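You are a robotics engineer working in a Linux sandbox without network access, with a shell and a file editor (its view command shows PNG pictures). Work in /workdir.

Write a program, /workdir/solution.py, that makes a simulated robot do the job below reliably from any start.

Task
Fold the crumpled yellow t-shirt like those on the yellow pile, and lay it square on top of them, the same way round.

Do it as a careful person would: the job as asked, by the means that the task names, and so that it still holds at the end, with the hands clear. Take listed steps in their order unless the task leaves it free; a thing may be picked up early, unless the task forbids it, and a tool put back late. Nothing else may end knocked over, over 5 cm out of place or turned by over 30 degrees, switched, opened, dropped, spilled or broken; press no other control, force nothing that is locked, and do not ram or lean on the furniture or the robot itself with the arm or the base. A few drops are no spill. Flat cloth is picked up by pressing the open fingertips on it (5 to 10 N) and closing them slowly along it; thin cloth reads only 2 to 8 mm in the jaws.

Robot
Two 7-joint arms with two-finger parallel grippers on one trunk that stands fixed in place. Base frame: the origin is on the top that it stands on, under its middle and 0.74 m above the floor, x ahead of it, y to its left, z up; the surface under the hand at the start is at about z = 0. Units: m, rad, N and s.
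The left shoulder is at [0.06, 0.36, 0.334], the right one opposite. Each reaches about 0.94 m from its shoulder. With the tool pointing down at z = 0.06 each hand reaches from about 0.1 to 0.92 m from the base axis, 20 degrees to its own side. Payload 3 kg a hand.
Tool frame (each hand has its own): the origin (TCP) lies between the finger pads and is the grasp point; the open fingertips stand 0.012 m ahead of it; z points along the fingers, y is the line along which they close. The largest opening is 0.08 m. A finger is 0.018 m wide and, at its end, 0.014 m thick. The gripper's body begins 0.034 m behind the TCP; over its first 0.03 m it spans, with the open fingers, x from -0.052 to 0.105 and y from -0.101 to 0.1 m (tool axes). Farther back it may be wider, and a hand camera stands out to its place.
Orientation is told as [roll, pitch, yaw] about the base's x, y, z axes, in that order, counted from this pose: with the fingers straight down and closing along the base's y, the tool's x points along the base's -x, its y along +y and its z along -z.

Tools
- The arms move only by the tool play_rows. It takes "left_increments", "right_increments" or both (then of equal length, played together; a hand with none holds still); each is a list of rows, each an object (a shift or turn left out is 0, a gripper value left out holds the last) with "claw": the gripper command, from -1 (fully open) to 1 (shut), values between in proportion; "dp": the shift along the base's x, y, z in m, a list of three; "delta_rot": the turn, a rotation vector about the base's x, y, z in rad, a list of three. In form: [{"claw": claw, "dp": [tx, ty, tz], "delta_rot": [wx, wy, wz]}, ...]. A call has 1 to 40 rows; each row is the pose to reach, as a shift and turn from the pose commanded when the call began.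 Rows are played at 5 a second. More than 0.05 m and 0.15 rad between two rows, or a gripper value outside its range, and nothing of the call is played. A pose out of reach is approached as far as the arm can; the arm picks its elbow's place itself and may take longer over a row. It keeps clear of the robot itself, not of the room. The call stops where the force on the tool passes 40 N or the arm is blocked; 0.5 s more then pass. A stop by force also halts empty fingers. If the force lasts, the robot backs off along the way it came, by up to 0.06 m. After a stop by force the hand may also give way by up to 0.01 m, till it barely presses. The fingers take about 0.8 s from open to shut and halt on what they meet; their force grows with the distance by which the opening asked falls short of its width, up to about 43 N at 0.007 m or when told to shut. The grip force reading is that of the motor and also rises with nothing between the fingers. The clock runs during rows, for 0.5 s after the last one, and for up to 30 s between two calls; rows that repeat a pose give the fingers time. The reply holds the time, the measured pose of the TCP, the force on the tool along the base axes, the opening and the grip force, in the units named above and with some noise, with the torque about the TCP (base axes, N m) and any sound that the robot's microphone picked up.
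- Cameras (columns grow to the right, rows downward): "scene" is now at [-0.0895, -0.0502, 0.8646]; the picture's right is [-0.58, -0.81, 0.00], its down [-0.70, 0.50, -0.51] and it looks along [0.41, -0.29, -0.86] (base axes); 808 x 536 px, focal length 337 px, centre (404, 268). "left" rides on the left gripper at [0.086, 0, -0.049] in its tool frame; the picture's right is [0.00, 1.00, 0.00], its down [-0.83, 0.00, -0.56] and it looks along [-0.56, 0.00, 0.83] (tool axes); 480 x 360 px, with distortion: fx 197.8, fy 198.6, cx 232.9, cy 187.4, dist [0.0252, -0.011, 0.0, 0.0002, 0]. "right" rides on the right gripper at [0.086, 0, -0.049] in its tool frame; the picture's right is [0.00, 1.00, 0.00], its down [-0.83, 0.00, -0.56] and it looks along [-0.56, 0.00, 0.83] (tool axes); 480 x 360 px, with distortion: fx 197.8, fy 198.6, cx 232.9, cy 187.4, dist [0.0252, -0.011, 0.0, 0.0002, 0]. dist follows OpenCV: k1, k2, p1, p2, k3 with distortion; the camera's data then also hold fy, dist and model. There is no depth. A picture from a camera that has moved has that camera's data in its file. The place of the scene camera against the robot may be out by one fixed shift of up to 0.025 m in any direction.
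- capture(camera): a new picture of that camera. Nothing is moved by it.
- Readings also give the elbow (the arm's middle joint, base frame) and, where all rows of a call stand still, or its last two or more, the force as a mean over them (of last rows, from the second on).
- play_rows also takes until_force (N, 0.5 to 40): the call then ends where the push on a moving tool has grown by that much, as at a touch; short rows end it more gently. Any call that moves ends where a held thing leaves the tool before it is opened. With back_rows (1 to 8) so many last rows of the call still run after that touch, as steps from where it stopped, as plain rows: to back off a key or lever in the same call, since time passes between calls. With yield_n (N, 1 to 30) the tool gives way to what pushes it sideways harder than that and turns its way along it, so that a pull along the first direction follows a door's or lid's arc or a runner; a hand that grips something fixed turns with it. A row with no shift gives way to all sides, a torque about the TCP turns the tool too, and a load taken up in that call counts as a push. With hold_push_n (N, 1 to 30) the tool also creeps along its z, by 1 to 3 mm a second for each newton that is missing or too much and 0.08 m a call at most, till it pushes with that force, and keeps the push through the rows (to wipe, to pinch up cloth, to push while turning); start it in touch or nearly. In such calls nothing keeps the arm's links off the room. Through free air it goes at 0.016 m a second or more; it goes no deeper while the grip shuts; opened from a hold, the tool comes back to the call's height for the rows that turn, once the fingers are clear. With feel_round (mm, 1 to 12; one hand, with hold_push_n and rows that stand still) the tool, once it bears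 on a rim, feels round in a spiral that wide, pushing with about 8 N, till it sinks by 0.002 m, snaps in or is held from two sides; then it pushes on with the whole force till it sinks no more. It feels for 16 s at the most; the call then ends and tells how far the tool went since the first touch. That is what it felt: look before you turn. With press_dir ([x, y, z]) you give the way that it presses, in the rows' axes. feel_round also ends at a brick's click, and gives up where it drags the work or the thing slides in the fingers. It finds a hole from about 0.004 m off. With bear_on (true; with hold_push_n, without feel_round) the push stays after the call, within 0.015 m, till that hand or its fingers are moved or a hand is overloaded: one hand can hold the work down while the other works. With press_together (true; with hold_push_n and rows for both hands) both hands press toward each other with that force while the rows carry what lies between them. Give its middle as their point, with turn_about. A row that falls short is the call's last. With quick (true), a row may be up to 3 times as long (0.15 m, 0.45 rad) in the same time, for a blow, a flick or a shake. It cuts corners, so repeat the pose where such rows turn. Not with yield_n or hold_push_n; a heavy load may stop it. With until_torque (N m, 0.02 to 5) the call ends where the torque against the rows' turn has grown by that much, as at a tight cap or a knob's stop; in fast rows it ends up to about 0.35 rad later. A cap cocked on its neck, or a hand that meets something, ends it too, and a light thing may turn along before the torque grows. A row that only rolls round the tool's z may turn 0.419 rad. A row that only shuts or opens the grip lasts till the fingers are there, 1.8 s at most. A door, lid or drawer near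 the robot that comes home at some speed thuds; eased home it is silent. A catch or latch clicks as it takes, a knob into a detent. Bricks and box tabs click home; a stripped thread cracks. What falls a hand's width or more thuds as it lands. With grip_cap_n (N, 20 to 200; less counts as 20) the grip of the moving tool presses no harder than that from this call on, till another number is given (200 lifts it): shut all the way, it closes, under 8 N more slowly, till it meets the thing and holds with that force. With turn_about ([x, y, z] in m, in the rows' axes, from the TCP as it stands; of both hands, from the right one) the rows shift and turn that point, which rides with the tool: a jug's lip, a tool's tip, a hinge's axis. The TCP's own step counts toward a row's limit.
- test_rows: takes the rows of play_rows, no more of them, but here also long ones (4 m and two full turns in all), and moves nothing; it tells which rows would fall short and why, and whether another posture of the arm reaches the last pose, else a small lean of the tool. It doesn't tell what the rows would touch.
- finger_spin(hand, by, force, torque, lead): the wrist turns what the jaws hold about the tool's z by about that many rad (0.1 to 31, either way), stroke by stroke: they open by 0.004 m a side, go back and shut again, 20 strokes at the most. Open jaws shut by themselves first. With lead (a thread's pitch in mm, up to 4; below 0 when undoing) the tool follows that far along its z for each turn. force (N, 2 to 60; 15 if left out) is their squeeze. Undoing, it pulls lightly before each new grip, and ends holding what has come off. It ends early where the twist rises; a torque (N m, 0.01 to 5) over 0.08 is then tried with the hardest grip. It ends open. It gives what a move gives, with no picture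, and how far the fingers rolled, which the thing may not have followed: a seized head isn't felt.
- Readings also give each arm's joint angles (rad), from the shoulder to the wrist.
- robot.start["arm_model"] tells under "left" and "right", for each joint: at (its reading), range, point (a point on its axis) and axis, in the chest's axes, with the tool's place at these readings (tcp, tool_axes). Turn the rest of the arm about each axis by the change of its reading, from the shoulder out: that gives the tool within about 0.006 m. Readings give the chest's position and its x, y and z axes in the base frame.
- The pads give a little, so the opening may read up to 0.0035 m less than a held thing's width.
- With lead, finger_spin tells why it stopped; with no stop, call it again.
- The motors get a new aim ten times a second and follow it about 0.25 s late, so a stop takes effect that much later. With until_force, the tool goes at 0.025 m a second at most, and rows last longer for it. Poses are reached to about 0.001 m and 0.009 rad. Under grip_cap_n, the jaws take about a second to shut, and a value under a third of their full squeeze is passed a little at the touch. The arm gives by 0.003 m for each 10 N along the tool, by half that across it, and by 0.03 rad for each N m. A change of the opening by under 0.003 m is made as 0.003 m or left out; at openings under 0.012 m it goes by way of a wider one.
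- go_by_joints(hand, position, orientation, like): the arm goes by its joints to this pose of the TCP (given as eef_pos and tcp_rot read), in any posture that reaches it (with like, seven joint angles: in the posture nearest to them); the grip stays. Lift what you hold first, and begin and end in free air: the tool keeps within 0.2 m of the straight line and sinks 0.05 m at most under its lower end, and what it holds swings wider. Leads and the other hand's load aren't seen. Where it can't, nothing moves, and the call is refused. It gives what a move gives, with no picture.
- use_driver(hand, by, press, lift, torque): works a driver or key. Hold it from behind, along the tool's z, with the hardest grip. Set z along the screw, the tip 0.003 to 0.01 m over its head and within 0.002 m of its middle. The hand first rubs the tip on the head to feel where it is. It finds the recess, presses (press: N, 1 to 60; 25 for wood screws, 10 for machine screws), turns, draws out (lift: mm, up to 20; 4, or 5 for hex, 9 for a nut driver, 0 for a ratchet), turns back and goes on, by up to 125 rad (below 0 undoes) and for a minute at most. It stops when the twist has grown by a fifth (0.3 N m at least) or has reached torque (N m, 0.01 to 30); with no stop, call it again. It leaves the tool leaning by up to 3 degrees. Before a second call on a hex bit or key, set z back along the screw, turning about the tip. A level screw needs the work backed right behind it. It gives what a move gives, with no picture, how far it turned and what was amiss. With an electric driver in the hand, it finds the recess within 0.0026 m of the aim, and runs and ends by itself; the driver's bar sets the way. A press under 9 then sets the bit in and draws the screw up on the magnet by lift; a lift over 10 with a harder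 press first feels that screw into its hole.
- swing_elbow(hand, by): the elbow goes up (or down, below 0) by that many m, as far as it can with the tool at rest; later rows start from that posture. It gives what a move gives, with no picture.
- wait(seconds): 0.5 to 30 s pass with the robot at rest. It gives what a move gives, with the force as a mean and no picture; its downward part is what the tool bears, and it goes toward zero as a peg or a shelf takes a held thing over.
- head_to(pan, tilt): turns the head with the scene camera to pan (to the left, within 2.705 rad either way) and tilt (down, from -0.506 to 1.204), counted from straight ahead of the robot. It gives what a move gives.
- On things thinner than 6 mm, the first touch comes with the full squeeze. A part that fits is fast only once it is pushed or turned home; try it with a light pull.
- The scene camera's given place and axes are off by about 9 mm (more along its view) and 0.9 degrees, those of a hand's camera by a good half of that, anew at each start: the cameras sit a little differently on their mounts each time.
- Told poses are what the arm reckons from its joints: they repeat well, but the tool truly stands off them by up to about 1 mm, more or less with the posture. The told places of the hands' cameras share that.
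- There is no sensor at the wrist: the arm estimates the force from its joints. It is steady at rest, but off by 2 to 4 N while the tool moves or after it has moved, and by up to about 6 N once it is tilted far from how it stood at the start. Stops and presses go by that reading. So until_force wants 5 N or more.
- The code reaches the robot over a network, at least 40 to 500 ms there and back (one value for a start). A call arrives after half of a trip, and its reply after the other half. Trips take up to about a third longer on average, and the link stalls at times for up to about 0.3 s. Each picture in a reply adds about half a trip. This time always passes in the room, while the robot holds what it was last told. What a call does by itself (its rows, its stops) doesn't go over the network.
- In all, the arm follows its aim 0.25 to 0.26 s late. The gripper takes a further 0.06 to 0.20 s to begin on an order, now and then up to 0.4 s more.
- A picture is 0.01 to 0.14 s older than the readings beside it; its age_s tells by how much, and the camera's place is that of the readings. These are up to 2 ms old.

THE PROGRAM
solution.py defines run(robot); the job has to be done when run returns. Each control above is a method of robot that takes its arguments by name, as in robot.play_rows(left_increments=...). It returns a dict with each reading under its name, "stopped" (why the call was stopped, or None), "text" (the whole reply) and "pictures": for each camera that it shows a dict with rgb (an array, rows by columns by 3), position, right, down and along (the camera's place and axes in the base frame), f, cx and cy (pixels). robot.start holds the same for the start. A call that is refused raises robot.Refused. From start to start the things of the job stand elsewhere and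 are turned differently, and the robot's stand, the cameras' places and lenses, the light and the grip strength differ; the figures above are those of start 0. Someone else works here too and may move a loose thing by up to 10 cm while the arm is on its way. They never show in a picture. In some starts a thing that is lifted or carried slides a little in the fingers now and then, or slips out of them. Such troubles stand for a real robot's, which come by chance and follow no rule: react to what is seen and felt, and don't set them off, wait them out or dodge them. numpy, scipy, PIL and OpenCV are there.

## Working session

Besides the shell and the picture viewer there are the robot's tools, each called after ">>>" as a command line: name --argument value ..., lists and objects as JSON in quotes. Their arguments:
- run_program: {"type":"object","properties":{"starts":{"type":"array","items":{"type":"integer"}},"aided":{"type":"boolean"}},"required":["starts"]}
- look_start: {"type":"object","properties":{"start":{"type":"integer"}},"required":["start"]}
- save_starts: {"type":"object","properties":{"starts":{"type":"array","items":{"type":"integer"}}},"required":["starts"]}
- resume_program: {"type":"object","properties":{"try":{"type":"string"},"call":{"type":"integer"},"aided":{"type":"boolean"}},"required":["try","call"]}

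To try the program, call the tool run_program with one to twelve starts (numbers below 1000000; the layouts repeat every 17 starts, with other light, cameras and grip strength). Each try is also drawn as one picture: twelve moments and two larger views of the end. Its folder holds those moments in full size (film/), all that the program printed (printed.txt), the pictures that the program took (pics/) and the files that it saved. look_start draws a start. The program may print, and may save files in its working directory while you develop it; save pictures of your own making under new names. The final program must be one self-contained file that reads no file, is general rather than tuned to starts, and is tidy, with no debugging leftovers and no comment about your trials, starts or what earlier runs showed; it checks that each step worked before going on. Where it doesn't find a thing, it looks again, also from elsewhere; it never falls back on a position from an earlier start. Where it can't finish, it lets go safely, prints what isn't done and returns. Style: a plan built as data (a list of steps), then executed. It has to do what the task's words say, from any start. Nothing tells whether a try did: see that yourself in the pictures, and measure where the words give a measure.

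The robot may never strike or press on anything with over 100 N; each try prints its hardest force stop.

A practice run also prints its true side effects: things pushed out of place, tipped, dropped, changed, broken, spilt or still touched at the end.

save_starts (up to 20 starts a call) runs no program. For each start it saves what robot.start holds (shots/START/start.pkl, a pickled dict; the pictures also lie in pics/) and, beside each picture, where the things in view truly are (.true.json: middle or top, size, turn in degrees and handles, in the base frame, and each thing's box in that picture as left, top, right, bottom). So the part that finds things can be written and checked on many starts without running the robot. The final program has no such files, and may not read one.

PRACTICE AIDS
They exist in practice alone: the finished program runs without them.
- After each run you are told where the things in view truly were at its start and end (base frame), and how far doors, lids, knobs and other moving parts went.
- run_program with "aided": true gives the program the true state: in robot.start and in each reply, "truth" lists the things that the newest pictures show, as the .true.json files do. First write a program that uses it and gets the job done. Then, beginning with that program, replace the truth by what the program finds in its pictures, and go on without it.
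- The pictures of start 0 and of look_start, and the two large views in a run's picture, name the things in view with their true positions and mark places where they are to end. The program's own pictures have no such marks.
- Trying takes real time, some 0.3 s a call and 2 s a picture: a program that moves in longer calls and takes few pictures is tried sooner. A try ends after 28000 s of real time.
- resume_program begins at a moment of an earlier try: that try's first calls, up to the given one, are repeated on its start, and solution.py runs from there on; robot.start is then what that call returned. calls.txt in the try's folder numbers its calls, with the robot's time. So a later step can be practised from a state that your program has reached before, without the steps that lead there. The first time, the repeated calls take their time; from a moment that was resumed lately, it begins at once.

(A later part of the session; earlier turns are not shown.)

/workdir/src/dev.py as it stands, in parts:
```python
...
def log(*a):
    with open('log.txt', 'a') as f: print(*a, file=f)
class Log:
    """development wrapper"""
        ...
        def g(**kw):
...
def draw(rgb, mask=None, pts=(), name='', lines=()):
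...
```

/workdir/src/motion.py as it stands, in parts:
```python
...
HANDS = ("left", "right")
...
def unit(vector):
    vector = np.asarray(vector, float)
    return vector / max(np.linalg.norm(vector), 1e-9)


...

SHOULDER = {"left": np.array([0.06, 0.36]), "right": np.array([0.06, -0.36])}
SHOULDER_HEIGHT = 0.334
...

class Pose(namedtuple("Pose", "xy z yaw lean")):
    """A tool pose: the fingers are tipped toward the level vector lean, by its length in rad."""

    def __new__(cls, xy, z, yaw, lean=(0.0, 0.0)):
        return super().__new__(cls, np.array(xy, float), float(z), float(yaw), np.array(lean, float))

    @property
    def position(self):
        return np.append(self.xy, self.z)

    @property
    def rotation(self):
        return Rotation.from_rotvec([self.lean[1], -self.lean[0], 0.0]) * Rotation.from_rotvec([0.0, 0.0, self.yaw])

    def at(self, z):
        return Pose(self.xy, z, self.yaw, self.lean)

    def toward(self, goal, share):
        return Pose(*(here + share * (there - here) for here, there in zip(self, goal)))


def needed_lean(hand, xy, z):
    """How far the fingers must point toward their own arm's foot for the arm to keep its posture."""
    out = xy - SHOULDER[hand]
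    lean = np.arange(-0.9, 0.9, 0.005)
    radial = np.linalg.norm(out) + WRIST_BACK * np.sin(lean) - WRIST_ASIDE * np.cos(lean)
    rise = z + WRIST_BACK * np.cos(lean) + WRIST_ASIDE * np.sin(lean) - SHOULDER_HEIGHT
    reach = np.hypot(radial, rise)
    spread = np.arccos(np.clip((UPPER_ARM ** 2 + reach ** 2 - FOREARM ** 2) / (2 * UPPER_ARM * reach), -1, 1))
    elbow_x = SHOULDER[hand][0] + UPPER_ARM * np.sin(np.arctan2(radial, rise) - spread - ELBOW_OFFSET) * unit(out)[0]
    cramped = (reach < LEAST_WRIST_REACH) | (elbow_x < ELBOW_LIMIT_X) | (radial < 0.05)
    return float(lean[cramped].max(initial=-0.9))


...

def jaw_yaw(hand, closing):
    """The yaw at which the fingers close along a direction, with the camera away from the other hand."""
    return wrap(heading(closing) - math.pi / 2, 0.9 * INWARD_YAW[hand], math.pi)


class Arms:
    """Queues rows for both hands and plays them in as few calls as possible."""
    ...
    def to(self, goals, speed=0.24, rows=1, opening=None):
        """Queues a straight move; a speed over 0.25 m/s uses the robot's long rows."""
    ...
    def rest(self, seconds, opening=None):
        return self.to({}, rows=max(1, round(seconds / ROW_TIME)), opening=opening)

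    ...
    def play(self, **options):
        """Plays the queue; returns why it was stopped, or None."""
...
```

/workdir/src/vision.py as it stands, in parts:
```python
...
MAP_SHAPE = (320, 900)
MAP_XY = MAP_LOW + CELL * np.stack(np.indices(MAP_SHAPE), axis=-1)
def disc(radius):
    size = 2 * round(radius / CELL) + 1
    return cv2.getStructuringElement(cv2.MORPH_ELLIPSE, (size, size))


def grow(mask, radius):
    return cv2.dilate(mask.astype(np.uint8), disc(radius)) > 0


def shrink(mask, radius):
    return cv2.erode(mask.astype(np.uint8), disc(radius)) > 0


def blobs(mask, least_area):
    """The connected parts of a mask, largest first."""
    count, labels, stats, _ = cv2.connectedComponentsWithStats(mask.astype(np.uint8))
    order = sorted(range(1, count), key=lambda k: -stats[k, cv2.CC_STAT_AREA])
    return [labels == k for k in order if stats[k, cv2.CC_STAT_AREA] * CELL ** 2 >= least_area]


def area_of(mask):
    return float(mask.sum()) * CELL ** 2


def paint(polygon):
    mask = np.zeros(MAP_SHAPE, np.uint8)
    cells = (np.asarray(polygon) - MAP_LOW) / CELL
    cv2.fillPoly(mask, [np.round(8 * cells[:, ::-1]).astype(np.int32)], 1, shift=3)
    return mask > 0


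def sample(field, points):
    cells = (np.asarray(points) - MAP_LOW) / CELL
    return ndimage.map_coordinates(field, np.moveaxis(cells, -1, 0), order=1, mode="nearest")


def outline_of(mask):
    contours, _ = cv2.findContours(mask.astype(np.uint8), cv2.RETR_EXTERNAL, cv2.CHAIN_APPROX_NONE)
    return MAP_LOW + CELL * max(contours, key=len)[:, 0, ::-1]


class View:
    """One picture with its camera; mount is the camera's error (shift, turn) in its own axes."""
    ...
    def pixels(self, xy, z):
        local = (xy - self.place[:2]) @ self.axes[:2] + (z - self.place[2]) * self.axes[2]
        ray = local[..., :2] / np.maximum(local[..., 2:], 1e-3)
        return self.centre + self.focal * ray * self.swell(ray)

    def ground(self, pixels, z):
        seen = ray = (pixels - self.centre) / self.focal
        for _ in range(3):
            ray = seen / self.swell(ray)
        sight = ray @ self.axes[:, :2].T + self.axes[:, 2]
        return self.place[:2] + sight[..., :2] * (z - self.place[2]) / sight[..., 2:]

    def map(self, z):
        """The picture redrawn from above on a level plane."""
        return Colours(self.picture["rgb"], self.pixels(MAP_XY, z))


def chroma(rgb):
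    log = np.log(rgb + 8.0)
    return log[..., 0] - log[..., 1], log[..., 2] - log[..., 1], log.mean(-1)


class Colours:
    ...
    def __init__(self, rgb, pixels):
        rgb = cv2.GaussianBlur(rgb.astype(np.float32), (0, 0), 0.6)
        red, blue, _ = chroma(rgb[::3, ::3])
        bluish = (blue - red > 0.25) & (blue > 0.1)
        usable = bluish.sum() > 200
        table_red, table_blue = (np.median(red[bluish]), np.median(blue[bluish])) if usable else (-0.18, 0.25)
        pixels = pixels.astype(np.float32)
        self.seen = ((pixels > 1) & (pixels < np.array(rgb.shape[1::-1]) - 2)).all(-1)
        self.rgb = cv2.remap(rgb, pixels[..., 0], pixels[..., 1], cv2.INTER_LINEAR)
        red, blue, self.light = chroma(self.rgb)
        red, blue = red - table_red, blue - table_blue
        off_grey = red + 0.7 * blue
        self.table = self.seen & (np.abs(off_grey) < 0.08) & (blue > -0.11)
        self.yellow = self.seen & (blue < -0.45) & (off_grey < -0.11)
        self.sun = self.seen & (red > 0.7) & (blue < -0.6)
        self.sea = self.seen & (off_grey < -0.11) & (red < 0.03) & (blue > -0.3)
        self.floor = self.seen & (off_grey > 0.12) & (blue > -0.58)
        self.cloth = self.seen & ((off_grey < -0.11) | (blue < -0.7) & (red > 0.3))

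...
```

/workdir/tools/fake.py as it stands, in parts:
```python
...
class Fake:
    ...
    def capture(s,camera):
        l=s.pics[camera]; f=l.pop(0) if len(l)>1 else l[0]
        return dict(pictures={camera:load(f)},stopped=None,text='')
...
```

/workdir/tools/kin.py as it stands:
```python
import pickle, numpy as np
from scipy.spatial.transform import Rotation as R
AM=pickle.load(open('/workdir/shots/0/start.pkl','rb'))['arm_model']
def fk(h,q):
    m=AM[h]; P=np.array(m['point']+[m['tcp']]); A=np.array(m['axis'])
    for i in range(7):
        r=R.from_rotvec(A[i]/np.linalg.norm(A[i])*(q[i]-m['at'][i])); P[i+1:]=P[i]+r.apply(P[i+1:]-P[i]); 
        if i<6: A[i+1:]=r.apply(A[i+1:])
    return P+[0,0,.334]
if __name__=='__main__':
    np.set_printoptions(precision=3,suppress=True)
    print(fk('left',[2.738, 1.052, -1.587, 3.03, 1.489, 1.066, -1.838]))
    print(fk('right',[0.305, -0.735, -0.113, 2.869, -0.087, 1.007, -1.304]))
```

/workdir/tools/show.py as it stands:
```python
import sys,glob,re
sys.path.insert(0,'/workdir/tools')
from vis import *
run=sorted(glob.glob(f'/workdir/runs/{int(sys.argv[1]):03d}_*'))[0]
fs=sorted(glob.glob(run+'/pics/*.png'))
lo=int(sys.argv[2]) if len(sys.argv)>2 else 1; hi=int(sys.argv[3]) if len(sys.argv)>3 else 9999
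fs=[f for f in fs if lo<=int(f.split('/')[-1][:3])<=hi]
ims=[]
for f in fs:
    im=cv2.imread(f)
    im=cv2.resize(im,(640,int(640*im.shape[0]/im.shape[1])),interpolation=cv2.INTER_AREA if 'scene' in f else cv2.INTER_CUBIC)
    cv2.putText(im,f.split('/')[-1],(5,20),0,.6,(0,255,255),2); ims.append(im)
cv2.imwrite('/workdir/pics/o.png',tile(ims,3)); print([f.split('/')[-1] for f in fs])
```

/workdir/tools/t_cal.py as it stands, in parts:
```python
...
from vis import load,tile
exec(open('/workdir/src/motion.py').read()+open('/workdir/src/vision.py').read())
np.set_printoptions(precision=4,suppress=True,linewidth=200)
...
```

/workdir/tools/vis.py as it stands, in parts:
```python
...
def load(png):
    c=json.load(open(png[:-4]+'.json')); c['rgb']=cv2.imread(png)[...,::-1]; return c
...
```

```bash
cd /workdir && cat > tools/qdata.py <<'EOF'
import re,glob,json,numpy as np,sys
sys.path.insert(0,'/workdir/tools')
from kin import fk
from scipy.spatial.transform import Rotation as R
def data(pat='/workdir/runs/*/log.txt'):
    out=[]
    for f in sorted(glob.glob(pat)):
        L=open(f).read().split('\n')
        for i,l in enumerate(L):
            m=re.match(r'\s+([lr]) (\[.*?\]) (\[.*?\]) F',l)
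            if m and re.match(r'\s+q[lr] ',L[i+1]):
                out.append((f.split('/')[-2],m.group(1),np.array(json.loads(m.group(2))),np.array(json.loads(m.group(3))),np.array(json.loads(L[i+1].strip()[3:]))))
    return out
if __name__=='__main__':
    np.set_printoptions(precision=3,suppress=True,linewidth=200)
    seen=set()
    for run,h,p,r,q in data():
        hand='left' if h=='l' else 'right'; s=1 if h=='l' else -1
        key=(h,tuple(np.round(p,2)))
        if key in seen: continue
        seen.add(key)
        P=fk(hand,q); sh=np.array([.06,.36*s,.334]); W=P[5]
        head=np.arctan2(W[1]-sh[1],W[0]-sh[0])
        print(run,h,p,r,'q',q[:4],'head %.2f back %.3f'%(head,0.06+0.316*np.sin(q[1])*np.cos(q[0])), 'W',W)
EOF
python3 tools/qdata.py | awk 'NR%2==0' | head -70; python3 -c "
import pickle;a=pickle.load(open('/workdir/shots/0/start.pkl','rb'))['arm_model'];print(a['left'])"
```

```text
007_start10 r [ 0.463 -0.306  0.328] [0. 0. 0.] q [ 0.059 -0.424  0.07   2.519] head 0.14 back -0.070 W [ 0.376 -0.315  0.535]
007_start10 r [ 0.44 -0.22  0.3 ] [-0.002  0.499 -0.002] q [ 0.134 -0.098  0.15   2.225] head 0.29 back 0.029 W [ 0.464 -0.24   0.523]
007_start10 r [ 0.36 -0.3   0.28] [ 0.002 -0.002  1.573] q [ 0.305 -0.735 -0.113  2.869] head 0.17 back -0.142 W [ 0.276 -0.323  0.487]
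007_start10 r [ 0.312 -0.135  0.017] [ 0.007 -0.003  0.379] q [0.572 0.321 0.007 2.822] head 0.58 back 0.144 W [ 0.278 -0.218  0.224]
007_start10 r [ 0.351 -0.275  0.1  ] [0.    0.002 1.569] q [ 0.318 -0.136 -0.044  3.025] head 0.27 back 0.019 W [ 0.267 -0.302  0.307]
007_start10 l [0.374 0.084 0.017] [-0.009 -0.004 -0.524] q [0.511 0.405 0.134 2.608] head -0.65 back 0.169 W [0.324 0.159 0.223]
007_start10 r [ 0.36  -0.306  0.26 ] [0.    0.    1.567] q [ 0.251 -0.705 -0.082  2.908] head 0.16 back -0.138 W [ 0.274 -0.326  0.467]
007_start10 l [0.56  0.212 0.38 ] [ 0.002 -0.003 -1.571] q [ 0.29  -0.112 -0.003  2.075] head -0.29 back 0.026 W [0.475 0.237 0.587]
007_start10 l [0.27  0.213 0.101] [-0.009  0.    -1.564] q [ 2.738  1.052 -1.587  3.03 ] head -0.93 back -0.192 W [0.188 0.189 0.309]
007_start12 l [0.527 0.37  0.341] [0. 0. 0.] q [-0.024 -0.246  0.003  2.32 ] head 0.02 back -0.017 W [0.439 0.368 0.548]
007_start12 r [ 0.239 -0.018  0.018] [ 0.007 -0.002  0.189] q [0.747 0.379 0.192 2.676] head 0.95 back 0.146 W [ 0.24  -0.108  0.224]
007_start12 r [ 0.35 -0.27  0.1 ] [-0.002  0.002  1.569] q [ 0.257 -0.136  0.054  3.025] head 0.31 back 0.019 W [ 0.265 -0.295  0.307]
007_start12 l [0.314 0.085 0.019] [-0.005 -0.009 -0.072] q [0.541 0.358 0.136 2.712] head -0.69 back 0.155 W [0.291 0.171 0.225]
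007_start12 r [ 0.36  -0.3    0.261] [ 0.    -0.002  1.571] q [ 0.211 -0.698 -0.016  2.906] head 0.19 back -0.139 W [ 0.274 -0.318  0.467]
007_start12 l [0.56  0.215 0.38 ] [-0.004 -0.001 -1.569] q [ 0.239 -0.113  0.04   2.073] head -0.28 back 0.025 W [0.476 0.24  0.588]
007_start12 l [0.27  0.215 0.048] [ 0.    -0.003 -1.571] q [ 0.372  0.112 -0.066  3.037] head -0.30 back 0.093 W [0.248 0.301 0.254]
007_start16 l [0.436 0.465 0.365] [ 0.    -0.002  0.   ] q [-0.274 -0.513  0.002  2.494] head 0.27 back -0.089 W [0.351 0.441 0.572]
007_start16 r [0.284 0.107 0.017] [ 0.005 -0.003  0.409] q [0.888 0.55  0.19  2.285] head 1.08 back 0.164 W [0.265 0.019 0.223]
007_start16 r [ 0.313 -0.077  0.016] [-0.009  0.005  2.846] q [0.836 0.358 0.002 2.733] head 0.84 back 0.134 W [ 0.254 -0.145  0.222]
007_start16 r [ 0.56 -0.18  0.38] [-0.001  0.002  1.571] q [ 0.609 -0.086 -0.255  2.042] head 0.34 back 0.038 W [ 0.477 -0.211  0.587]
007_start16 r [ 0.27 -0.18  0.11] [0.002 0.002 1.565] q [ 2.845  0.682 -1.742  3.   ] head 0.99 back -0.130 W [ 0.182 -0.172  0.317]
007_start4 r [ 0.553 -0.392  0.309] [0. 0. 0.] q [-0.082 -0.133  0.016  2.285] head -0.07 back 0.018 W [ 0.465 -0.387  0.516]
007_start4 l [0.296 0.073 0.018] [-0.014 -0.002  0.152] q [0.609 0.36  0.124 2.723] head -0.74 back 0.151 W [0.277 0.162 0.223]
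007_start4 r [ 0.559 -0.193  0.38 ] [-0.002  0.002  1.576] q [ 0.527 -0.098 -0.195  2.056] head 0.32 back 0.033 W [ 0.476 -0.221  0.587]
007_start5 r [ 0.649 -0.161  0.344] [0. 0. 0.] q [0.246 0.215 0.089 1.758] head 0.33 back 0.125 W [ 0.566 -0.19   0.551]
007_start5 l [0.372 0.095 0.015] [-0.007 -0.003 -0.344] q [0.398 0.412 0.188 2.616] head -0.60 back 0.177 W [0.332 0.175 0.221]
007_start5 r [ 0.461 -0.145  0.015] [ 0.007 -0.004  0.332] q [0.173 0.469 0.23  2.48 ] head 0.41 back 0.201 W [ 0.402 -0.212  0.222]
007_start5 r [ 0.27  -0.219  0.047] [0.002 0.002 1.572] q [ 0.372  0.112 -0.077  3.037] head 0.29 back 0.093 W [ 0.249 -0.303  0.254]
007_start9 r [ 0.513 -0.379  0.283] [ 0.     0.    -0.002] q [-0.051 -0.218  0.007  2.45 ] head -0.04 back -0.008 W [ 0.426 -0.376  0.49 ]
007_start9 l [0.403 0.099 0.017] [-0.007 -0.007 -0.246] q [0.459 0.421 0.126 2.569] head -0.59 back 0.176 W [0.346 0.168 0.223]
007_start9 l [0.56  0.205 0.38 ] [ 0.002 -0.002 -1.572] q [ 0.293 -0.105  0.005  2.068] head -0.30 back 0.028 W [0.476 0.232 0.586]
008_start0 l [ 0.643 -0.025  0.273] [0. 0. 0.] q [0.553 0.518 0.04  1.489] head -0.58 back 0.193 W [0.57  0.024 0.481]
008_start0 l [0.38 0.25 0.26] [-0.003  0.    -1.571] q [ 0.499 -0.572 -0.178  2.815] head -0.30 back -0.090 W [0.3   0.286 0.467]
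008_start0 r [0.317 0.133 0.208] [-0.002  0.009  1.866] q [0.344 0.255 0.763 2.168] head 1.06 back 0.135 W [0.29  0.05  0.415]
008_start0 r [ 0.379 -0.426  0.09 ] [ 0.068 -0.023  1.567] q [-0.159 -0.03  -0.044  2.908] head -0.20 back 0.051 W [ 0.308 -0.411  0.303]
008_start0 l [ 0.329 -0.268  0.532] [ 0.009  0.    -1.592] q [0.962 0.745 0.634 0.492] head -1.15 back 0.183 W [ 0.301 -0.183  0.739]
008_start10 l [0.38 0.3  0.24] [-0.021  0.004 -1.571] q [ 0.307 -0.565 -0.136  2.868] head -0.16 back -0.101 W [0.299 0.322 0.448]
008_start10 l [0.37  0.068 0.018] [-0.012 -0.003 -0.571] q [0.55  0.41  0.14  2.585] head -0.70 back 0.167 W [0.321 0.142 0.225]
008_start10 r [ 0.38 -0.3   0.24] [0.023 0.004 1.569] q [ 0.201 -0.559 -0.019  2.866] head 0.18 back -0.104 W [ 0.298 -0.317  0.449]
008_start10 l [0.25  0.213 0.36 ] [-0.34   0.251 -1.613] q [ 0.447 -0.731  0.175  2.608] head -0.70 back -0.130 W [0.248 0.203 0.584]
008_start10 l [0.549 0.214 0.029] [-0.002 -0.002 -1.574] q [0.241 0.492 0.042 2.325] head -0.28 back 0.205 W [0.466 0.242 0.236]
008_start10 r [0.312 0.089 0.013] [0.    0.    1.248] q [0.606 0.593 0.375 2.265] head 0.98 back 0.205 W [0.305 0.001 0.221]
008_start10 r [ 0.45  -0.135  0.47 ] [-0.002  0.002  1.569] q [ 0.126 -0.372  0.333  2.084] head 0.55 back -0.054 W [ 0.369 -0.17   0.677]
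008_start10 r [ 0.225 -0.137  0.464] [0.009 0.002 1.55 ] q [ 0.33  -0.983  0.365  2.468] head 1.09 back -0.189 W [ 0.152 -0.183  0.672]
008_start16 l [0.251 0.225 0.36 ] [-0.401  0.269 -1.628] q [ 0.19  -0.745  0.353  2.588] head -0.69 back -0.150 W [0.255 0.198 0.584]
008_start16 l [0.55  0.226 0.03 ] [ 0.     0.    -1.569] q [-0.003  0.501  0.225  2.325] head -0.22 back 0.212 W [0.473 0.268 0.237]
008_start16 r [0.252 0.114 0.015] [-0.002 -0.002  1.009] q [0.855 0.559 0.269 2.295] head 1.12 back 0.170 W [0.246 0.025 0.221]
008_start16 r [ 0.45 -0.16  0.47] [ 0.002 -0.001  1.569] q [ 0.414 -0.384  0.051  2.117] head 0.48 back -0.048 W [ 0.371 -0.198  0.677]
008_start16 r [ 0.24  -0.159  0.469] [0.014 0.016 1.569] q [ 0.531 -0.929  0.192  2.468] head 0.93 back -0.158 W [ 0.172 -0.209  0.678]
008_start4 r [ 0.272 -0.067  0.015] [ 0.009 -0.002 -0.078] q [0.443 0.387 0.279 2.697] head 0.74 back 0.168 W [ 0.283 -0.156  0.222]
008_start4 l [0.376 0.097 0.015] [-0.005 -0.004 -0.358] q [0.36  0.415 0.209 2.608] head -0.58 back 0.179 W [0.337 0.178 0.221]
008_start4 r [0.242 0.1   0.015] [0.    0.002 1.066] q [0.693 0.569 0.405 2.327] head 1.10 back 0.191 W [0.251 0.013 0.222]
008_start4 r [ 0.449 -0.168  0.47 ] [-0.002 -0.002  1.571] q [ 0.171 -0.412  0.236  2.131] head 0.48 back -0.065 W [ 0.367 -0.2    0.677]
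008_start4 r [ 0.234 -0.167  0.469] [0.037 0.054 1.574] q [ 0.309 -0.976  0.318  2.454] head 1.00 back -0.189 W [ 0.164 -0.199  0.681]
008_start5 r [ 0.43  -0.097  0.016] [ 0.007 -0.003  0.394] q [0.284 0.469 0.243 2.482] head 0.53 back 0.197 W [ 0.38  -0.171  0.222]
008_start5 r [ 0.447 -0.075  0.016] [ 0.005 -0.002  0.311] q [0.227 0.52  0.318 2.389] head 0.55 back 0.213 W [ 0.402 -0.151  0.223]
008_start5 r [ 0.25  -0.197  0.36 ] [0.25  0.213 1.598] q [ 0.075 -0.881  0.508  2.62 ] head 0.84 back -0.183 W [ 0.22  -0.18   0.582]
008_start5 r [ 0.549 -0.197  0.03 ] [ 0.    -0.002  1.569] q [-0.136  0.548  0.387  2.283] head 0.24 back 0.223 W [ 0.482 -0.255  0.237]
008_start5 l [0.45  0.124 0.47 ] [ 0.002  0.    -1.569] q [ 0.209 -0.347  0.283  2.07 ] head -0.56 back -0.045 W [0.371 0.163 0.676]
008_start5 l [0.17  0.124 0.03 ] [-0.138  0.29  -1.592] q [0.812 0.176 0.271 2.904] head -1.09 back 0.098 W [0.171 0.144 0.254]
008_start5 l [0.17  0.124 0.091] [-0.162  0.327 -1.6  ] q [ 0.789 -0.093  0.365  2.916] head -1.15 back 0.039 W [0.163 0.131 0.316]
008_start9 r [0.363 0.155 0.205] [-0.002  0.012  0.997] q [0.574 0.339 0.489 2.007] head 1.01 back 0.148 W [0.331 0.075 0.413]
008_start9 l [0.144 0.997 0.013] [ 0.002  0.004 -2.227] q [ 1.04  -0.983 -2.424  1.745] head 1.52 back -0.073 W [0.09  0.927 0.22 ]
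008_start9 r [ 0.4   -0.42   0.261] [0.    0.007 1.571] q [-0.04  -0.548 -0.14   2.8  ] head -0.20 back -0.104 W [ 0.312 -0.41   0.468]
008_start9 r [0.405 0.067 0.113] [-0.002  0.     1.772] q [0.468 0.389 0.41  2.222] head 0.85 back 0.167 W [ 0.363 -0.011  0.319]
008_start9 r [ 0.45 -0.11  0.47] [0.003 0.002 1.574] q [ 0.211 -0.321  0.305  2.042] head 0.59 back -0.037 W [ 0.374 -0.151  0.677]
008_start9 r [ 0.186 -0.112  0.469] [ 0.005 -0.004  1.565] q [ 0.524 -0.974  0.347  2.457] head 1.26 back -0.166 W [ 0.121 -0.172  0.677]
{'at': [0.5524, 0.51836, 0.03962, 1.48894, -0.02164, 1.13481, 0.59655], 'range': [[-2.86234, 2.86234], [-1.72788, 1.72788], [-2.86234, 2.86234], [0.10472, 3.03687], [-2.86234, 2.86234], [-0.57596, 3.12414], [-3.64774, 2.07694]], 'point': [[0.06, 0.36, 0.0], [0.06, 0.36, 0.0], [0.1933, 0.2778, 0.2745], [0.2525, 0.2375, 0.2337], [0.5704, 0.024, 0.1463], [0.5704, 0.024, 0.1463], [0.6432, -0.0254, 0.0393]], 'axis': [[0.0, 0.0, -1.0], [0.5248, 0.8512, 0.0], [-0.4217, 0.26, -0.8686], [0.5537, 0.8325, -0.0196], [-0.7501, 0.5088, 0.4224], [0.5613, 0.8276, -0.0001], [0.0001, 0.0001, 1.0]], 'slides': [False, False, False, False, False, False, False], 'tcp': [0.6432, -0.0254, -0.0607], 'tool_axes': [[-1.0, -0.0006, 0.0001], [-0.0006, 1.0, -0.0001], [-0.0001, -0.0001, -1.0]]}
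```

```bash
cd /workdir && python3 - <<'EOF'
import re
s=open('src/motion.py').read()
a=s.index('SHOULDER = {'); b=s.index('class Pose')
s=s[:a]+'''SHOULDER = {"left": np.array([0.06, 0.36, 0.334]), "right": np.array([0.06, -0.36, 0.334])}
UPPER_ARM, FOREARM, ELBOW_OFFSET = 0.3266, 0.3928, 0.2554
WRIST_BACK, WRIST_ASIDE = 0.207, 0.088
LEAST_WRIST_REACH = 0.245       # nearer to its shoulder, the arm swings its elbow round
MOST_BACK_TILT = 0.55           # of the upper arm: a wall stands close behind the robot
INWARD_YAW = {"left": -math.pi / 2, "right": math.pi / 2}
MAX_ROWS = 40
ROW_TIME = 0.2


'''+s[b:]
a=s.index('def needed_lean'); b=s.index('def jaw_yaw')
s=s[:a]+'''def arm_posture(hand, position, leans):
    """The wrist's distance from the shoulder and the upper arm's backward tilt, for each lean of the tool."""
    angle = np.linalg.norm(leans, axis=1, keepdims=True)
    back = np.column_stack([-leans * np.sinc(angle / math.pi), np.cos(angle)])
    flange = position + WRIST_BACK * back - SHOULDER[hand]
    aside = np.array([0.0, 0.0, 0.3]) - flange
    aside -= back * (aside * back).sum(1, keepdims=True)
    wrist = flange + WRIST_ASIDE * aside / np.linalg.norm(aside, axis=1, keepdims=True)
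    reach = np.linalg.norm(wrist, axis=1)
    spread = np.arccos(np.clip((UPPER_ARM ** 2 + reach ** 2 - FOREARM ** 2) / (2 * UPPER_ARM * reach), -1, 1))
    return reach, spread + ELBOW_OFFSET - np.arccos(wrist[:, 2] / reach)


def eased(hand, pose):
    """The pose with its fingers tipped toward the robot as far as the arm needs, and its body off the table."""
    leans = pose.lean - np.outer(np.arange(0.0, 1.35, 0.005), [1.0, 0.0])
    reach, tilt = arm_posture(hand, pose.position, leans)
    cramp = np.maximum(0.0, np.maximum(LEAST_WRIST_REACH - reach, 0.3 * (tilt - MOST_BACK_TILT)))
    pose = Pose(pose.xy, pose.z, pose.yaw, leans[cramp.argmin()])
    body = pose.rotation.apply([[x, y, 0.034] for x in (0.052, -0.105) for y in (0.1, -0.1)])
    return pose.at(max(pose.z, 0.004 - body[:, 2].min()))


'''+s[b:]
open('src/motion.py','w').write(s)
EOF
cat > /tmp/t.py <<'EOF'
import sys; sys.path.insert(0,'/workdir/tools')
exec(open('/workdir/src/motion.py').read())
from qdata import *
np.set_printoptions(precision=3,suppress=True,linewidth=200)
E=[]
for run,h,p,r,q in data():
    hand='left' if h=='l' else 'right'
    f=Rotation.from_euler('xyz',r).apply([0,0,-1.]); lean=unit(f[:2])*math.acos(np.clip(-f[2],-1,1))
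    reach,tilt=arm_posture(hand,p,lean[None])
    W=fk(hand,q)[5]
    if abs(q[2])<0.8: E.append([reach[0]-np.linalg.norm(W-SHOULDER[hand]),-q[1]-tilt[0],tilt[0],q[2]])
E=np.array(E); print(np.percentile(E,[0,5,50,95,100],axis=0)); print(E[E[:,2]>0.55][:,1].max())
for z in (0.015,0.1,0.2,0.33,0.46):
  print('z',z)
  for y in (0,0.1,0.16,0.22,0.3,0.36):
    print('  y',y,[round(-eased('left',Pose((x,y),z,0)).lean[0],2) for x in (0.12,0.14,0.17,0.2,0.24,0.28,0.32,0.36,0.4)])
EOF
python3 /tmp/t.py
```

```text
[[-0.04  -0.073 -1.225 -0.267]
 [-0.013 -0.044 -0.514 -0.165]
 [-0.001 -0.     0.096  0.108]
 [ 0.     0.038  0.731  0.426]
 [ 0.001  0.121  0.907  0.763]]
0.12071957237516984
z 0.015
  y 0 [np.float64(-0.0), np.float64(-0.0), np.float64(-0.0), np.float64(-0.0), np.float64(-0.0), np.float64(-0.0), np.float64(-0.0), np.float64(-0.0), np.float64(-0.0)]
  y 0.1 [np.float64(0.44), np.float64(0.38), np.float64(0.26), np.float64(0.12), np.float64(-0.0), np.float64(-0.0), np.float64(-0.0), np.float64(-0.0), np.float64(-0.0)]
  y 0.16 [np.float64(0.75), np.float64(0.68), np.float64(0.57), np.float64(0.44), np.float64(0.27), np.float64(0.07), np.float64(-0.0), np.float64(-0.0), np.float64(-0.0)]
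  y 0.22 [np.float64(0.92), np.float64(0.86), np.float64(0.74), np.float64(0.62), np.float64(0.46), np.float64(0.28), np.float64(0.08), np.float64(-0.0), np.float64(-0.0)]
  y 0.3 [np.float64(1.04), np.float64(0.98), np.float64(0.86), np.float64(0.74), np.float64(0.58), np.float64(0.4), np.float64(0.22), np.float64(-0.0), np.float64(-0.0)]
  y 0.36 [np.float64(1.08), np.float64(1.0), np.float64(0.88), np.float64(0.76), np.float64(0.6), np.float64(0.43), np.float64(0.25), np.float64(0.04), np.float64(-0.0)]
z 0.1
  y 0 [np.float64(-0.0), np.float64(-0.0), np.float64(-0.0), np.float64(-0.0), np.float64(-0.0), np.float64(-0.0), np.float64(-0.0), np.float64(-0.0), np.float64(-0.0)]
  y 0.1 [np.float64(0.64), np.float64(0.56), np.float64(0.43), np.float64(0.3), np.float64(0.12), np.float64(-0.0), np.float64(-0.0), np.float64(-0.0), np.float64(-0.0)]
  y 0.16 [np.float64(0.92), np.float64(0.83), np.float64(0.7), np.float64(0.57), np.float64(0.39), np.float64(0.22), np.float64(0.02), np.float64(-0.0), np.float64(-0.0)]
  y 0.22 [np.float64(1.1), np.float64(1.01), np.float64(0.87), np.float64(0.74), np.float64(0.56), np.float64(0.38), np.float64(0.2), np.float64(0.0), np.float64(-0.0)]
  y 0.3 [np.float64(1.23), np.float64(1.14), np.float64(1.0), np.float64(0.86), np.float64(0.67), np.float64(0.49), np.float64(0.31), np.float64(0.13), np.float64(-0.0)]
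  y 0.36 [np.float64(1.26), np.float64(1.16), np.float64(1.02), np.float64(0.88), np.float64(0.7), np.float64(0.52), np.float64(0.34), np.float64(0.16), np.float64(-0.0)]
z 0.2
  y 0 [np.float64(-0.0), np.float64(-0.0), np.float64(-0.0), np.float64(-0.0), np.float64(-0.0), np.float64(-0.0), np.float64(-0.0), np.float64(-0.0), np.float64(-0.0)]
  y 0.1 [np.float64(0.58), np.float64(0.48), np.float64(0.34), np.float64(0.21), np.float64(0.04), np.float64(-0.0), np.float64(-0.0), np.float64(-0.0), np.float64(-0.0)]
  y 0.16 [np.float64(0.93), np.float64(0.8), np.float64(0.64), np.float64(0.49), np.float64(0.31), np.float64(0.14), np.float64(-0.0), np.float64(-0.0), np.float64(-0.0)]
  y 0.22 [np.float64(1.16), np.float64(1.02), np.float64(0.84), np.float64(0.68), np.float64(0.48), np.float64(0.3), np.float64(0.13), np.float64(-0.0), np.float64(-0.0)]
  y 0.3 [np.float64(1.34), np.float64(1.19), np.float64(0.99), np.float64(0.81), np.float64(0.6), np.float64(0.42), np.float64(0.24), np.float64(0.07), np.float64(-0.0)]
  y 0.36 [np.float64(1.34), np.float64(1.23), np.float64(1.02), np.float64(0.84), np.float64(0.62), np.float64(0.44), np.float64(0.26), np.float64(0.1), np.float64(-0.0)]
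z 0.33
  y 0 [np.float64(0.14), np.float64(0.04), np.float64(-0.0), np.float64(-0.0), np.float64(-0.0), np.float64(-0.0), np.float64(-0.0), np.float64(-0.0), np.float64(-0.0)]
  y 0.1 [np.float64(0.92), np.float64(0.84), np.float64(0.71), np.float64(0.58), np.float64(0.41), np.float64(0.22), np.float64(0.02), np.float64(-0.0), np.float64(-0.0)]
  y 0.16 [np.float64(1.13), np.float64(1.04), np.float64(0.92), np.float64(0.79), np.float64(0.62), np.float64(0.44), np.float64(0.26), np.float64(0.06), np.float64(-0.0)]
  y 0.22 [np.float64(1.27), np.float64(1.18), np.float64(1.06), np.float64(0.92), np.float64(0.75), np.float64(0.58), np.float64(0.4), np.float64(0.22), np.float64(0.02)]
  y 0.3 [np.float64(1.34), np.float64(1.28), np.float64(1.15), np.float64(1.02), np.float64(0.85), np.float64(0.68), np.float64(0.5), np.float64(0.32), np.float64(0.14)]
  y 0.36 [np.float64(1.34), np.float64(1.3), np.float64(1.17), np.float64(1.04), np.float64(0.87), np.float64(0.7), np.float64(0.52), np.float64(0.34), np.float64(0.16)]
z 0.46
  y 0 [np.float64(0.38), np.float64(0.28), np.float64(0.14), np.float64(-0.0), np.float64(-0.0), np.float64(-0.0), np.float64(-0.0), np.float64(-0.0), np.float64(-0.0)]
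  y 0.1 [np.float64(1.14), np.float64(1.02), np.float64(0.84), np.float64(0.69), np.float64(0.49), np.float64(0.3), np.float64(0.12), np.float64(-0.0), np.float64(-0.0)]
  y 0.16 [np.float64(1.34), np.float64(1.27), np.float64(1.08), np.float64(0.9), np.float64(0.7), np.float64(0.5), np.float64(0.32), np.float64(0.14), np.float64(-0.0)]
  y 0.22 [np.float64(1.34), np.float64(1.34), np.float64(1.23), np.float64(1.06), np.float64(0.84), np.float64(0.64), np.float64(0.45), np.float64(0.27), np.float64(0.09)]
  y 0.3 [np.float64(1.34), np.float64(1.34), np.float64(1.34), np.float64(1.16), np.float64(0.94), np.float64(0.74), np.float64(0.55), np.float64(0.36), np.float64(0.19)]
  y 0.36 [np.float64(1.34), np.float64(1.34), np.float64(1.34), np.float64(1.18), np.float64(0.96), np.float64(0.76), np.float64(0.57), np.float64(0.38), np.float64(0.21)]
```

```bash
cd /workdir && cat > /tmp/t2.py <<'EOF'
import sys,pickle,glob; sys.path.insert(0,'/workdir/tools')
from vis import *
exec(open('/workdir/src/motion.py').read()); exec(open('/workdir/src/vision.py').read())
np.set_printoptions(precision=2,suppress=True,linewidth=200)
ims=[]
for r in sorted(glob.glob('/workdir/runs/008_*')):
    mounts=pickle.load(open(r+'/mounts.pkl','rb'))
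    for f in ('007_scene','008_left','003_left'):
        n=f.split('_')[1]; pic=load(f'{r}/pics/{f}.png'); m=View(n,pic,mounts[n]).map(0.0)
        red,blue,l=chroma(m.rgb); tr,tb=np.median(red[m.table]),np.median(blue[m.table])
        for b in blobs(m.yellow,0.004):
            print(r[-7:],f,MAP_XY[b].mean(0),'%.3f'%area_of(b),'red',np.percentile(red[b]-tr,[2,50,98]),'blue',np.percentile(blue[b]-tb,[2,50,98]))
EOF
python3 /tmp/t2.py
```

```text
_start0 007_scene [ 0.25 -0.17] 0.035 red [0.23 0.3  0.35] blue [-1.18 -0.99 -0.57]
_start0 007_scene [0.25 0.21] 0.034 red [0.16 0.31 0.39] blue [-1.16 -1.07 -0.52]
_start0 007_scene [0.32 0.93] 0.016 red [-0.06 -0.05 -0.03] blue [-0.44 -0.44 -0.43]
_start0 008_left [ 0.23 -0.21] 0.048 red [0.26 0.33 0.37] blue [-1.12 -0.96 -0.56]
_start0 008_left [0.23 0.19] 0.037 red [0.22 0.33 0.39] blue [-1.11 -1.05 -0.56]
_start0 003_left [0.25 0.8 ] 0.038 red [-0.07 -0.04  0.04] blue [-0.48 -0.46 -0.45]
_start0 003_left [0.23 0.19] 0.036 red [0.2  0.32 0.36] blue [-1.1  -1.04 -0.54]
start10 007_scene [0.3  0.36] 0.035 red [0.19 0.32 0.39] blue [-1.21 -1.07 -0.53]
start10 007_scene [ 0.29 -0.  ] 0.035 red [0.24 0.31 0.36] blue [-1.22 -1.   -0.59]
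start10 007_scene [0.37 0.89] 0.006 red [-0.07 -0.04  0.21] blue [-0.52 -0.46 -0.44]
start10 008_left [ 0.27 -0.03] 0.042 red [0.27 0.33 0.37] blue [-1.12 -0.97 -0.59]
start10 008_left [0.28 0.32] 0.023 red [0.23 0.34 0.42] blue [-1.14 -1.09 -0.57]
start10 003_left [0.29 0.35] 0.034 red [0.2  0.32 0.38] blue [-1.12 -1.07 -0.55]
start10 003_left [0.27 0.03] 0.020 red [0.25 0.32 0.36] blue [-1.12 -1.02 -0.59]
start16 007_scene [0.27 0.24] 0.036 red [0.24 0.3  0.35] blue [-1.12 -0.99 -0.58]
start16 007_scene [0.34 0.67] 0.024 red [0.18 0.31 0.38] blue [-1.13 -1.01 -0.51]
start16 008_left [0.26 0.23] 0.039 red [0.29 0.34 0.38] blue [-1.1  -1.02 -0.63]
start16 003_left [0.29 0.67] 0.038 red [0.22 0.33 0.38] blue [-1.12 -1.05 -0.55]
start16 003_left [0.26 0.23] 0.037 red [0.28 0.33 0.37] blue [-1.09 -1.   -0.62]
_start4 007_scene [0.3  0.36] 0.036 red [0.19 0.32 0.38] blue [-1.16 -1.06 -0.53]
_start4 007_scene [ 0.23 -0.04] 0.034 red [0.25 0.31 0.36] blue [-1.17 -0.99 -0.58]
_start4 008_left [ 0.21 -0.07] 0.042 red [0.28 0.34 0.39] blue [-1.11 -0.96 -0.61]
_start4 008_left [0.28 0.31] 0.020 red [0.24 0.35 0.4 ] blue [-1.13 -1.09 -0.59]
_start4 003_left [0.28 0.35] 0.035 red [0.21 0.33 0.38] blue [-1.12 -1.07 -0.56]
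_start4 003_left [0.21 0.02] 0.005 red [0.22 0.32 0.35] blue [-1.06 -0.95 -0.52]
_start5 007_scene [0.26 0.11] 0.035 red [0.25 0.32 0.34] blue [-1.11 -0.96 -0.59]
_start5 007_scene [0.31 0.46] 0.032 red [0.2  0.32 0.38] blue [-1.09 -1.01 -0.53]
_start5 008_left [0.24 0.09] 0.040 red [0.29 0.34 0.37] blue [-1.07 -0.95 -0.62]
_start5 003_left [0.29 0.46] 0.035 red [0.22 0.33 0.37] blue [-1.07 -1.03 -0.56]
_start5 003_left [0.25 0.11] 0.033 red [0.28 0.32 0.36] blue [-1.04 -0.94 -0.63]
_start9 007_scene [0.3  0.36] 0.035 red [0.17 0.3  0.4 ] blue [-1.19 -1.06 -0.52]
_start9 007_scene [ 0.29 -0.03] 0.035 red [0.24 0.3  0.36] blue [-1.25 -1.   -0.58]
_start9 007_scene [0.31 0.89] 0.007 red [-0.06 -0.04  0.18] blue [-0.53 -0.45 -0.43]
_start9 007_scene [0.28 0.96] 0.005 red [-0.05 -0.04 -0.03] blue [-0.44 -0.43 -0.43]
_start9 008_left [ 0.28 -0.06] 0.045 red [0.13 0.27 0.36] blue [-1.08 -0.95 -0.55]
_start9 008_left [0.28 0.31] 0.022 red [0.13 0.2  0.34] blue [-1.11 -1.08 -0.54]
_start9 003_left [0.28 0.35] 0.035 red [0.12 0.2  0.32] blue [-1.1  -1.07 -0.52]
_start9 003_left [0.27 0.02] 0.011 red [0.21 0.3  0.34] blue [-1.06 -1.   -0.55]
_start9 003_left [0.34 0.88] 0.008 red [-0.06 -0.03  0.24] blue [-0.54 -0.45 -0.44]
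```

```bash
cd /workdir && sed -i 's/self.yellow = self.seen & (blue < -0.45) & (off_grey < -0.11)/self.yellow = self.seen \& (blue < -0.5) \& (red > 0.08) \& (off_grey < -0.11)/' src/vision.py && cat > src/lib.py <<'EOF'


def tips(mask, radius=0.03):
    pts = outline_of(mask)
    k = disc(radius).astype(np.float32); k /= k.sum()
    inside = sample(cv2.filter2D(mask.astype(np.float32), -1, k), pts)
    return pts, inside
def tip_axis(mask, p, radius=0.04):
    xy = MAP_XY[mask]; near = xy[np.linalg.norm(xy-p, axis=1) < radius]
    return unit(p - near.mean(0))
YAW = INWARD_YAW
class X:
    def __init__(s, robot, src=None, pc=None):
        s.robot = Log(robot); s.a = Arms(s.robot)
        if src:
            s.mounts = pickle.load(open(f'/workdir/runs/{src}/mounts.pkl','rb')); s.pc = np.array(pc)
            s.box = s.pc + np.array([[.125,.105],[.125,-.11],[-.135,-.11],[-.135,.105]])
            for h in HANDS: s.a.goal[h] = Pose(s.a.goal[h].xy, s.a.goal[h].z, s.a.goal[h].yaw)
    def shot(s, c): return s.robot.capture(camera=c)['pictures'][c]
    def look(s, cams, z=0.004):
        cloth = np.zeros(MAP_SHAPE,bool); table = cloth.copy(); rgb=None
        for c in cams:
            v = View(c, s.shot(c), s.mounts[c]); m = v.map(z)
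            sh = np.vstack([s.box, v.ground(v.pixels(s.box,0.045), z)])
            ok = ~paint(cv2.convexHull(sh.astype(np.float32))[:,0])
            cloth |= m.cloth & grow(m.yellow,0.03) & ok; table |= (m.table | m.floor & (MAP_XY[...,0]>0.44)) & ok
            if rgb is None: rgb = m.rgb
        mask = ndimage.binary_fill_holes(shrink(grow(cloth & ~table,0.004),0.004))
        mask = grow(shrink(mask,0.002),0.002)
        return blobs(mask, 0.002)[0], rgb
    def pinch(s, grips, z=0.0135, gap=0.05, inset=0.005):
        a = s.a
        above = {h: Pose(np.array(p) - inset*unit(d), 0.12, jaw_yaw(h, d)) for h,(p,d) in grips.items()}
        a.to(above, speed=0.6, opening={h: gap for h in grips})
        a.to({h: g.at(0.03) for h,g in above.items()}, speed=0.4)
        a.to({h: g.at(z) for h,g in above.items()}, speed=0.06).rest(0.2).play()
        a.rest(0.2, {h:0 for h in grips}).play()
    def release(s, hands):
        a = s.a
        a.rest(0.2, {h:0.05 for h in hands})
        a.to({h: a.goal[h].at(a.goal[h].z+0.08) for h in hands}, speed=0.4)
    def two(s, l, r, speed=0.24, yaw=None):
        yaw = yaw or {h: s.a.goal[h].yaw for h in HANDS}
        return s.a.to(dict(left=Pose(l[:2], l[2], yaw['left']), right=Pose(r[:2], r[2], yaw['right'])), speed=speed)
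    def home(s):
        return s.a.to(dict(left=Pose((0.38,0.30),0.26,YAW['left']), right=Pose((0.38,-0.30),0.26,YAW['right'])),speed=0.5)
    def show(s, name='', cams=('scene',)):
        mask, rgb = s.look(cams); draw(rgb, mask, name=name); return mask
EOF
cat > src/exp.py <<'EOF'

def run(robot):
    x = X(robot, '008_start16', (0.305,0.655)); a = x.a
    x.two((0.17,0.165,0.44),(0.17,-0.155,0.47),0.3).rest(1.0).play()
    x.shot('scene')
    x.two((0.33,0.16,0.24),(0.36,-0.155,0.29),0.2).play()
    x.shot('scene')
    x.two((0.525,0.155,0.02),(0.61,-0.155,0.02),0.2).play()
    x.show('laid',('scene','left','right'))
EOF
cat > build.sh <<'EOF'
cd /workdir && cat src/motion.py src/vision.py src/dev.py src/lib.py src/exp.py > solution.py
EOF
sh build.sh
```

```text
(no output)
```

>>> resume_program --try "008_start16" --call 29 --aided true

```text
start 16: the program ran to its end; ended at 58 s after 8 calls; force stops 0; side effects: child tee is still touched; picture: runs/009_start16/film.png
truly, at the start (base frame, m): yellow t-shirt middle [0.262, 0.241, 0.026], its own corners (two of the hem, then the upper outer ends) [[0.245, 0.25, 0.001], [0.271, 0.188, 0.001], [0.288, 0.149, 0.005], [0.207, 0.323, 0.001]], the middle of its top edge [0.247, 0.127, 0.001], 24% lying open; folded yellow t-shirt middle [0.305, 0.655, 0.031], turned 91.0 degrees; folded yellow t-shirt middle [0.295, 0.651, 0.01], turned 89.0 degrees
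truly, at the end (base frame, m): yellow t-shirt middle [0.416, -0.019, 0.005], its own corners (two of the hem, then the upper outer ends) [[0.323, 0.148, 0.002], [0.529, 0.175, 0.002], [0.609, -0.165, 0.017], [0.201, -0.017, 0.005]], the middle of its top edge [0.377, -0.2, 0.006], 75% lying open
```

```bash
cd /workdir; cat runs/009_start16/log.txt | cut -c1-170; python3 tools/show.py 9 0
```

```text
#1 play_rows  real 13 clock 51.5 
      l [0.1704, 0.1649, 0.4406] [-1.077, 0.0, -1.573] F[-4.6, 4.2, 0.5] w0.0033 g27.6
        ql [0.143, -0.572, 0.305, 2.421, 0.581, 2.283, -1.124]
      r [0.171, -0.155, 0.4699] [1.059, 0.005, 1.571] F[1.2, -1.1, 0.2] w0.0033 g5.5
        qr [0.527, -0.546, 0.003, 2.368, 0.588, 2.225, -0.902]
      T [[0.151, 0.164, 0.184], [0.165, 0.181, 0.421], [0.169, -0.165, 0.469], [0.182, -0.014, 0.008]] neck [0.156, -0.176, 0.211] open 0.16 top 0.473
#2 capture scene real 14 clock None 
#3 play_rows  real 29 clock 54.6 
      l [0.3301, 0.1602, 0.2411] [-0.004, 0.0, -1.576] F[-0.9, -2.4, -0.5] w0.0031 g28.2
        ql [0.101, -0.616, 0.581, 2.833, 0.422, 0.892, -1.257]
      r [0.36, -0.1551, 0.29] [0.002, -0.002, 1.571] F[-1.2, 0.0, 0.7] w0.0033 g4.9
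        qr [0.428, -0.531, 0.168, 2.702, 0.106, 0.969, -1.058]
      T [[0.314, 0.141, 0.002], [0.332, 0.178, 0.222], [0.36, -0.165, 0.287], [0.177, -0.01, 0.003]] neck [0.339, -0.197, 0.033] open 0.34 top 0.292
#4 capture scene real 30 clock None 
#5 play_rows  real 44 clock 57.5 
      l [0.5254, 0.1553, 0.0195] [-0.004, 0.0, -1.574] F[-0.7, -0.5, -0.2] w0.0031 g27.7
        ql [-0.042, 0.565, 0.379, 2.293, -0.572, 0.374, -0.75]
      r [0.6095, -0.1545, 0.0193] [0.0, 0.002, 1.573] F[-2.5, 1.0, -0.9] w0.0033 g5.7
        qr [0.283, 0.651, 0.068, 2.039, -0.096, 0.456, -1.15]
      T [[0.323, 0.148, 0.002], [0.529, 0.175, 0.002], [0.609, -0.164, 0.017], [0.201, -0.017, 0.005]] neck [0.377, -0.2, 0.006] open 0.75 top 0.038
#6 capture scene real 46 clock None 
#7 capture left real 47 clock None 
#8 capture right real 49 clock None 
['039_scene.png', '041_scene.png', '043_scene.png', '044_left.png', '045_right.png']
```

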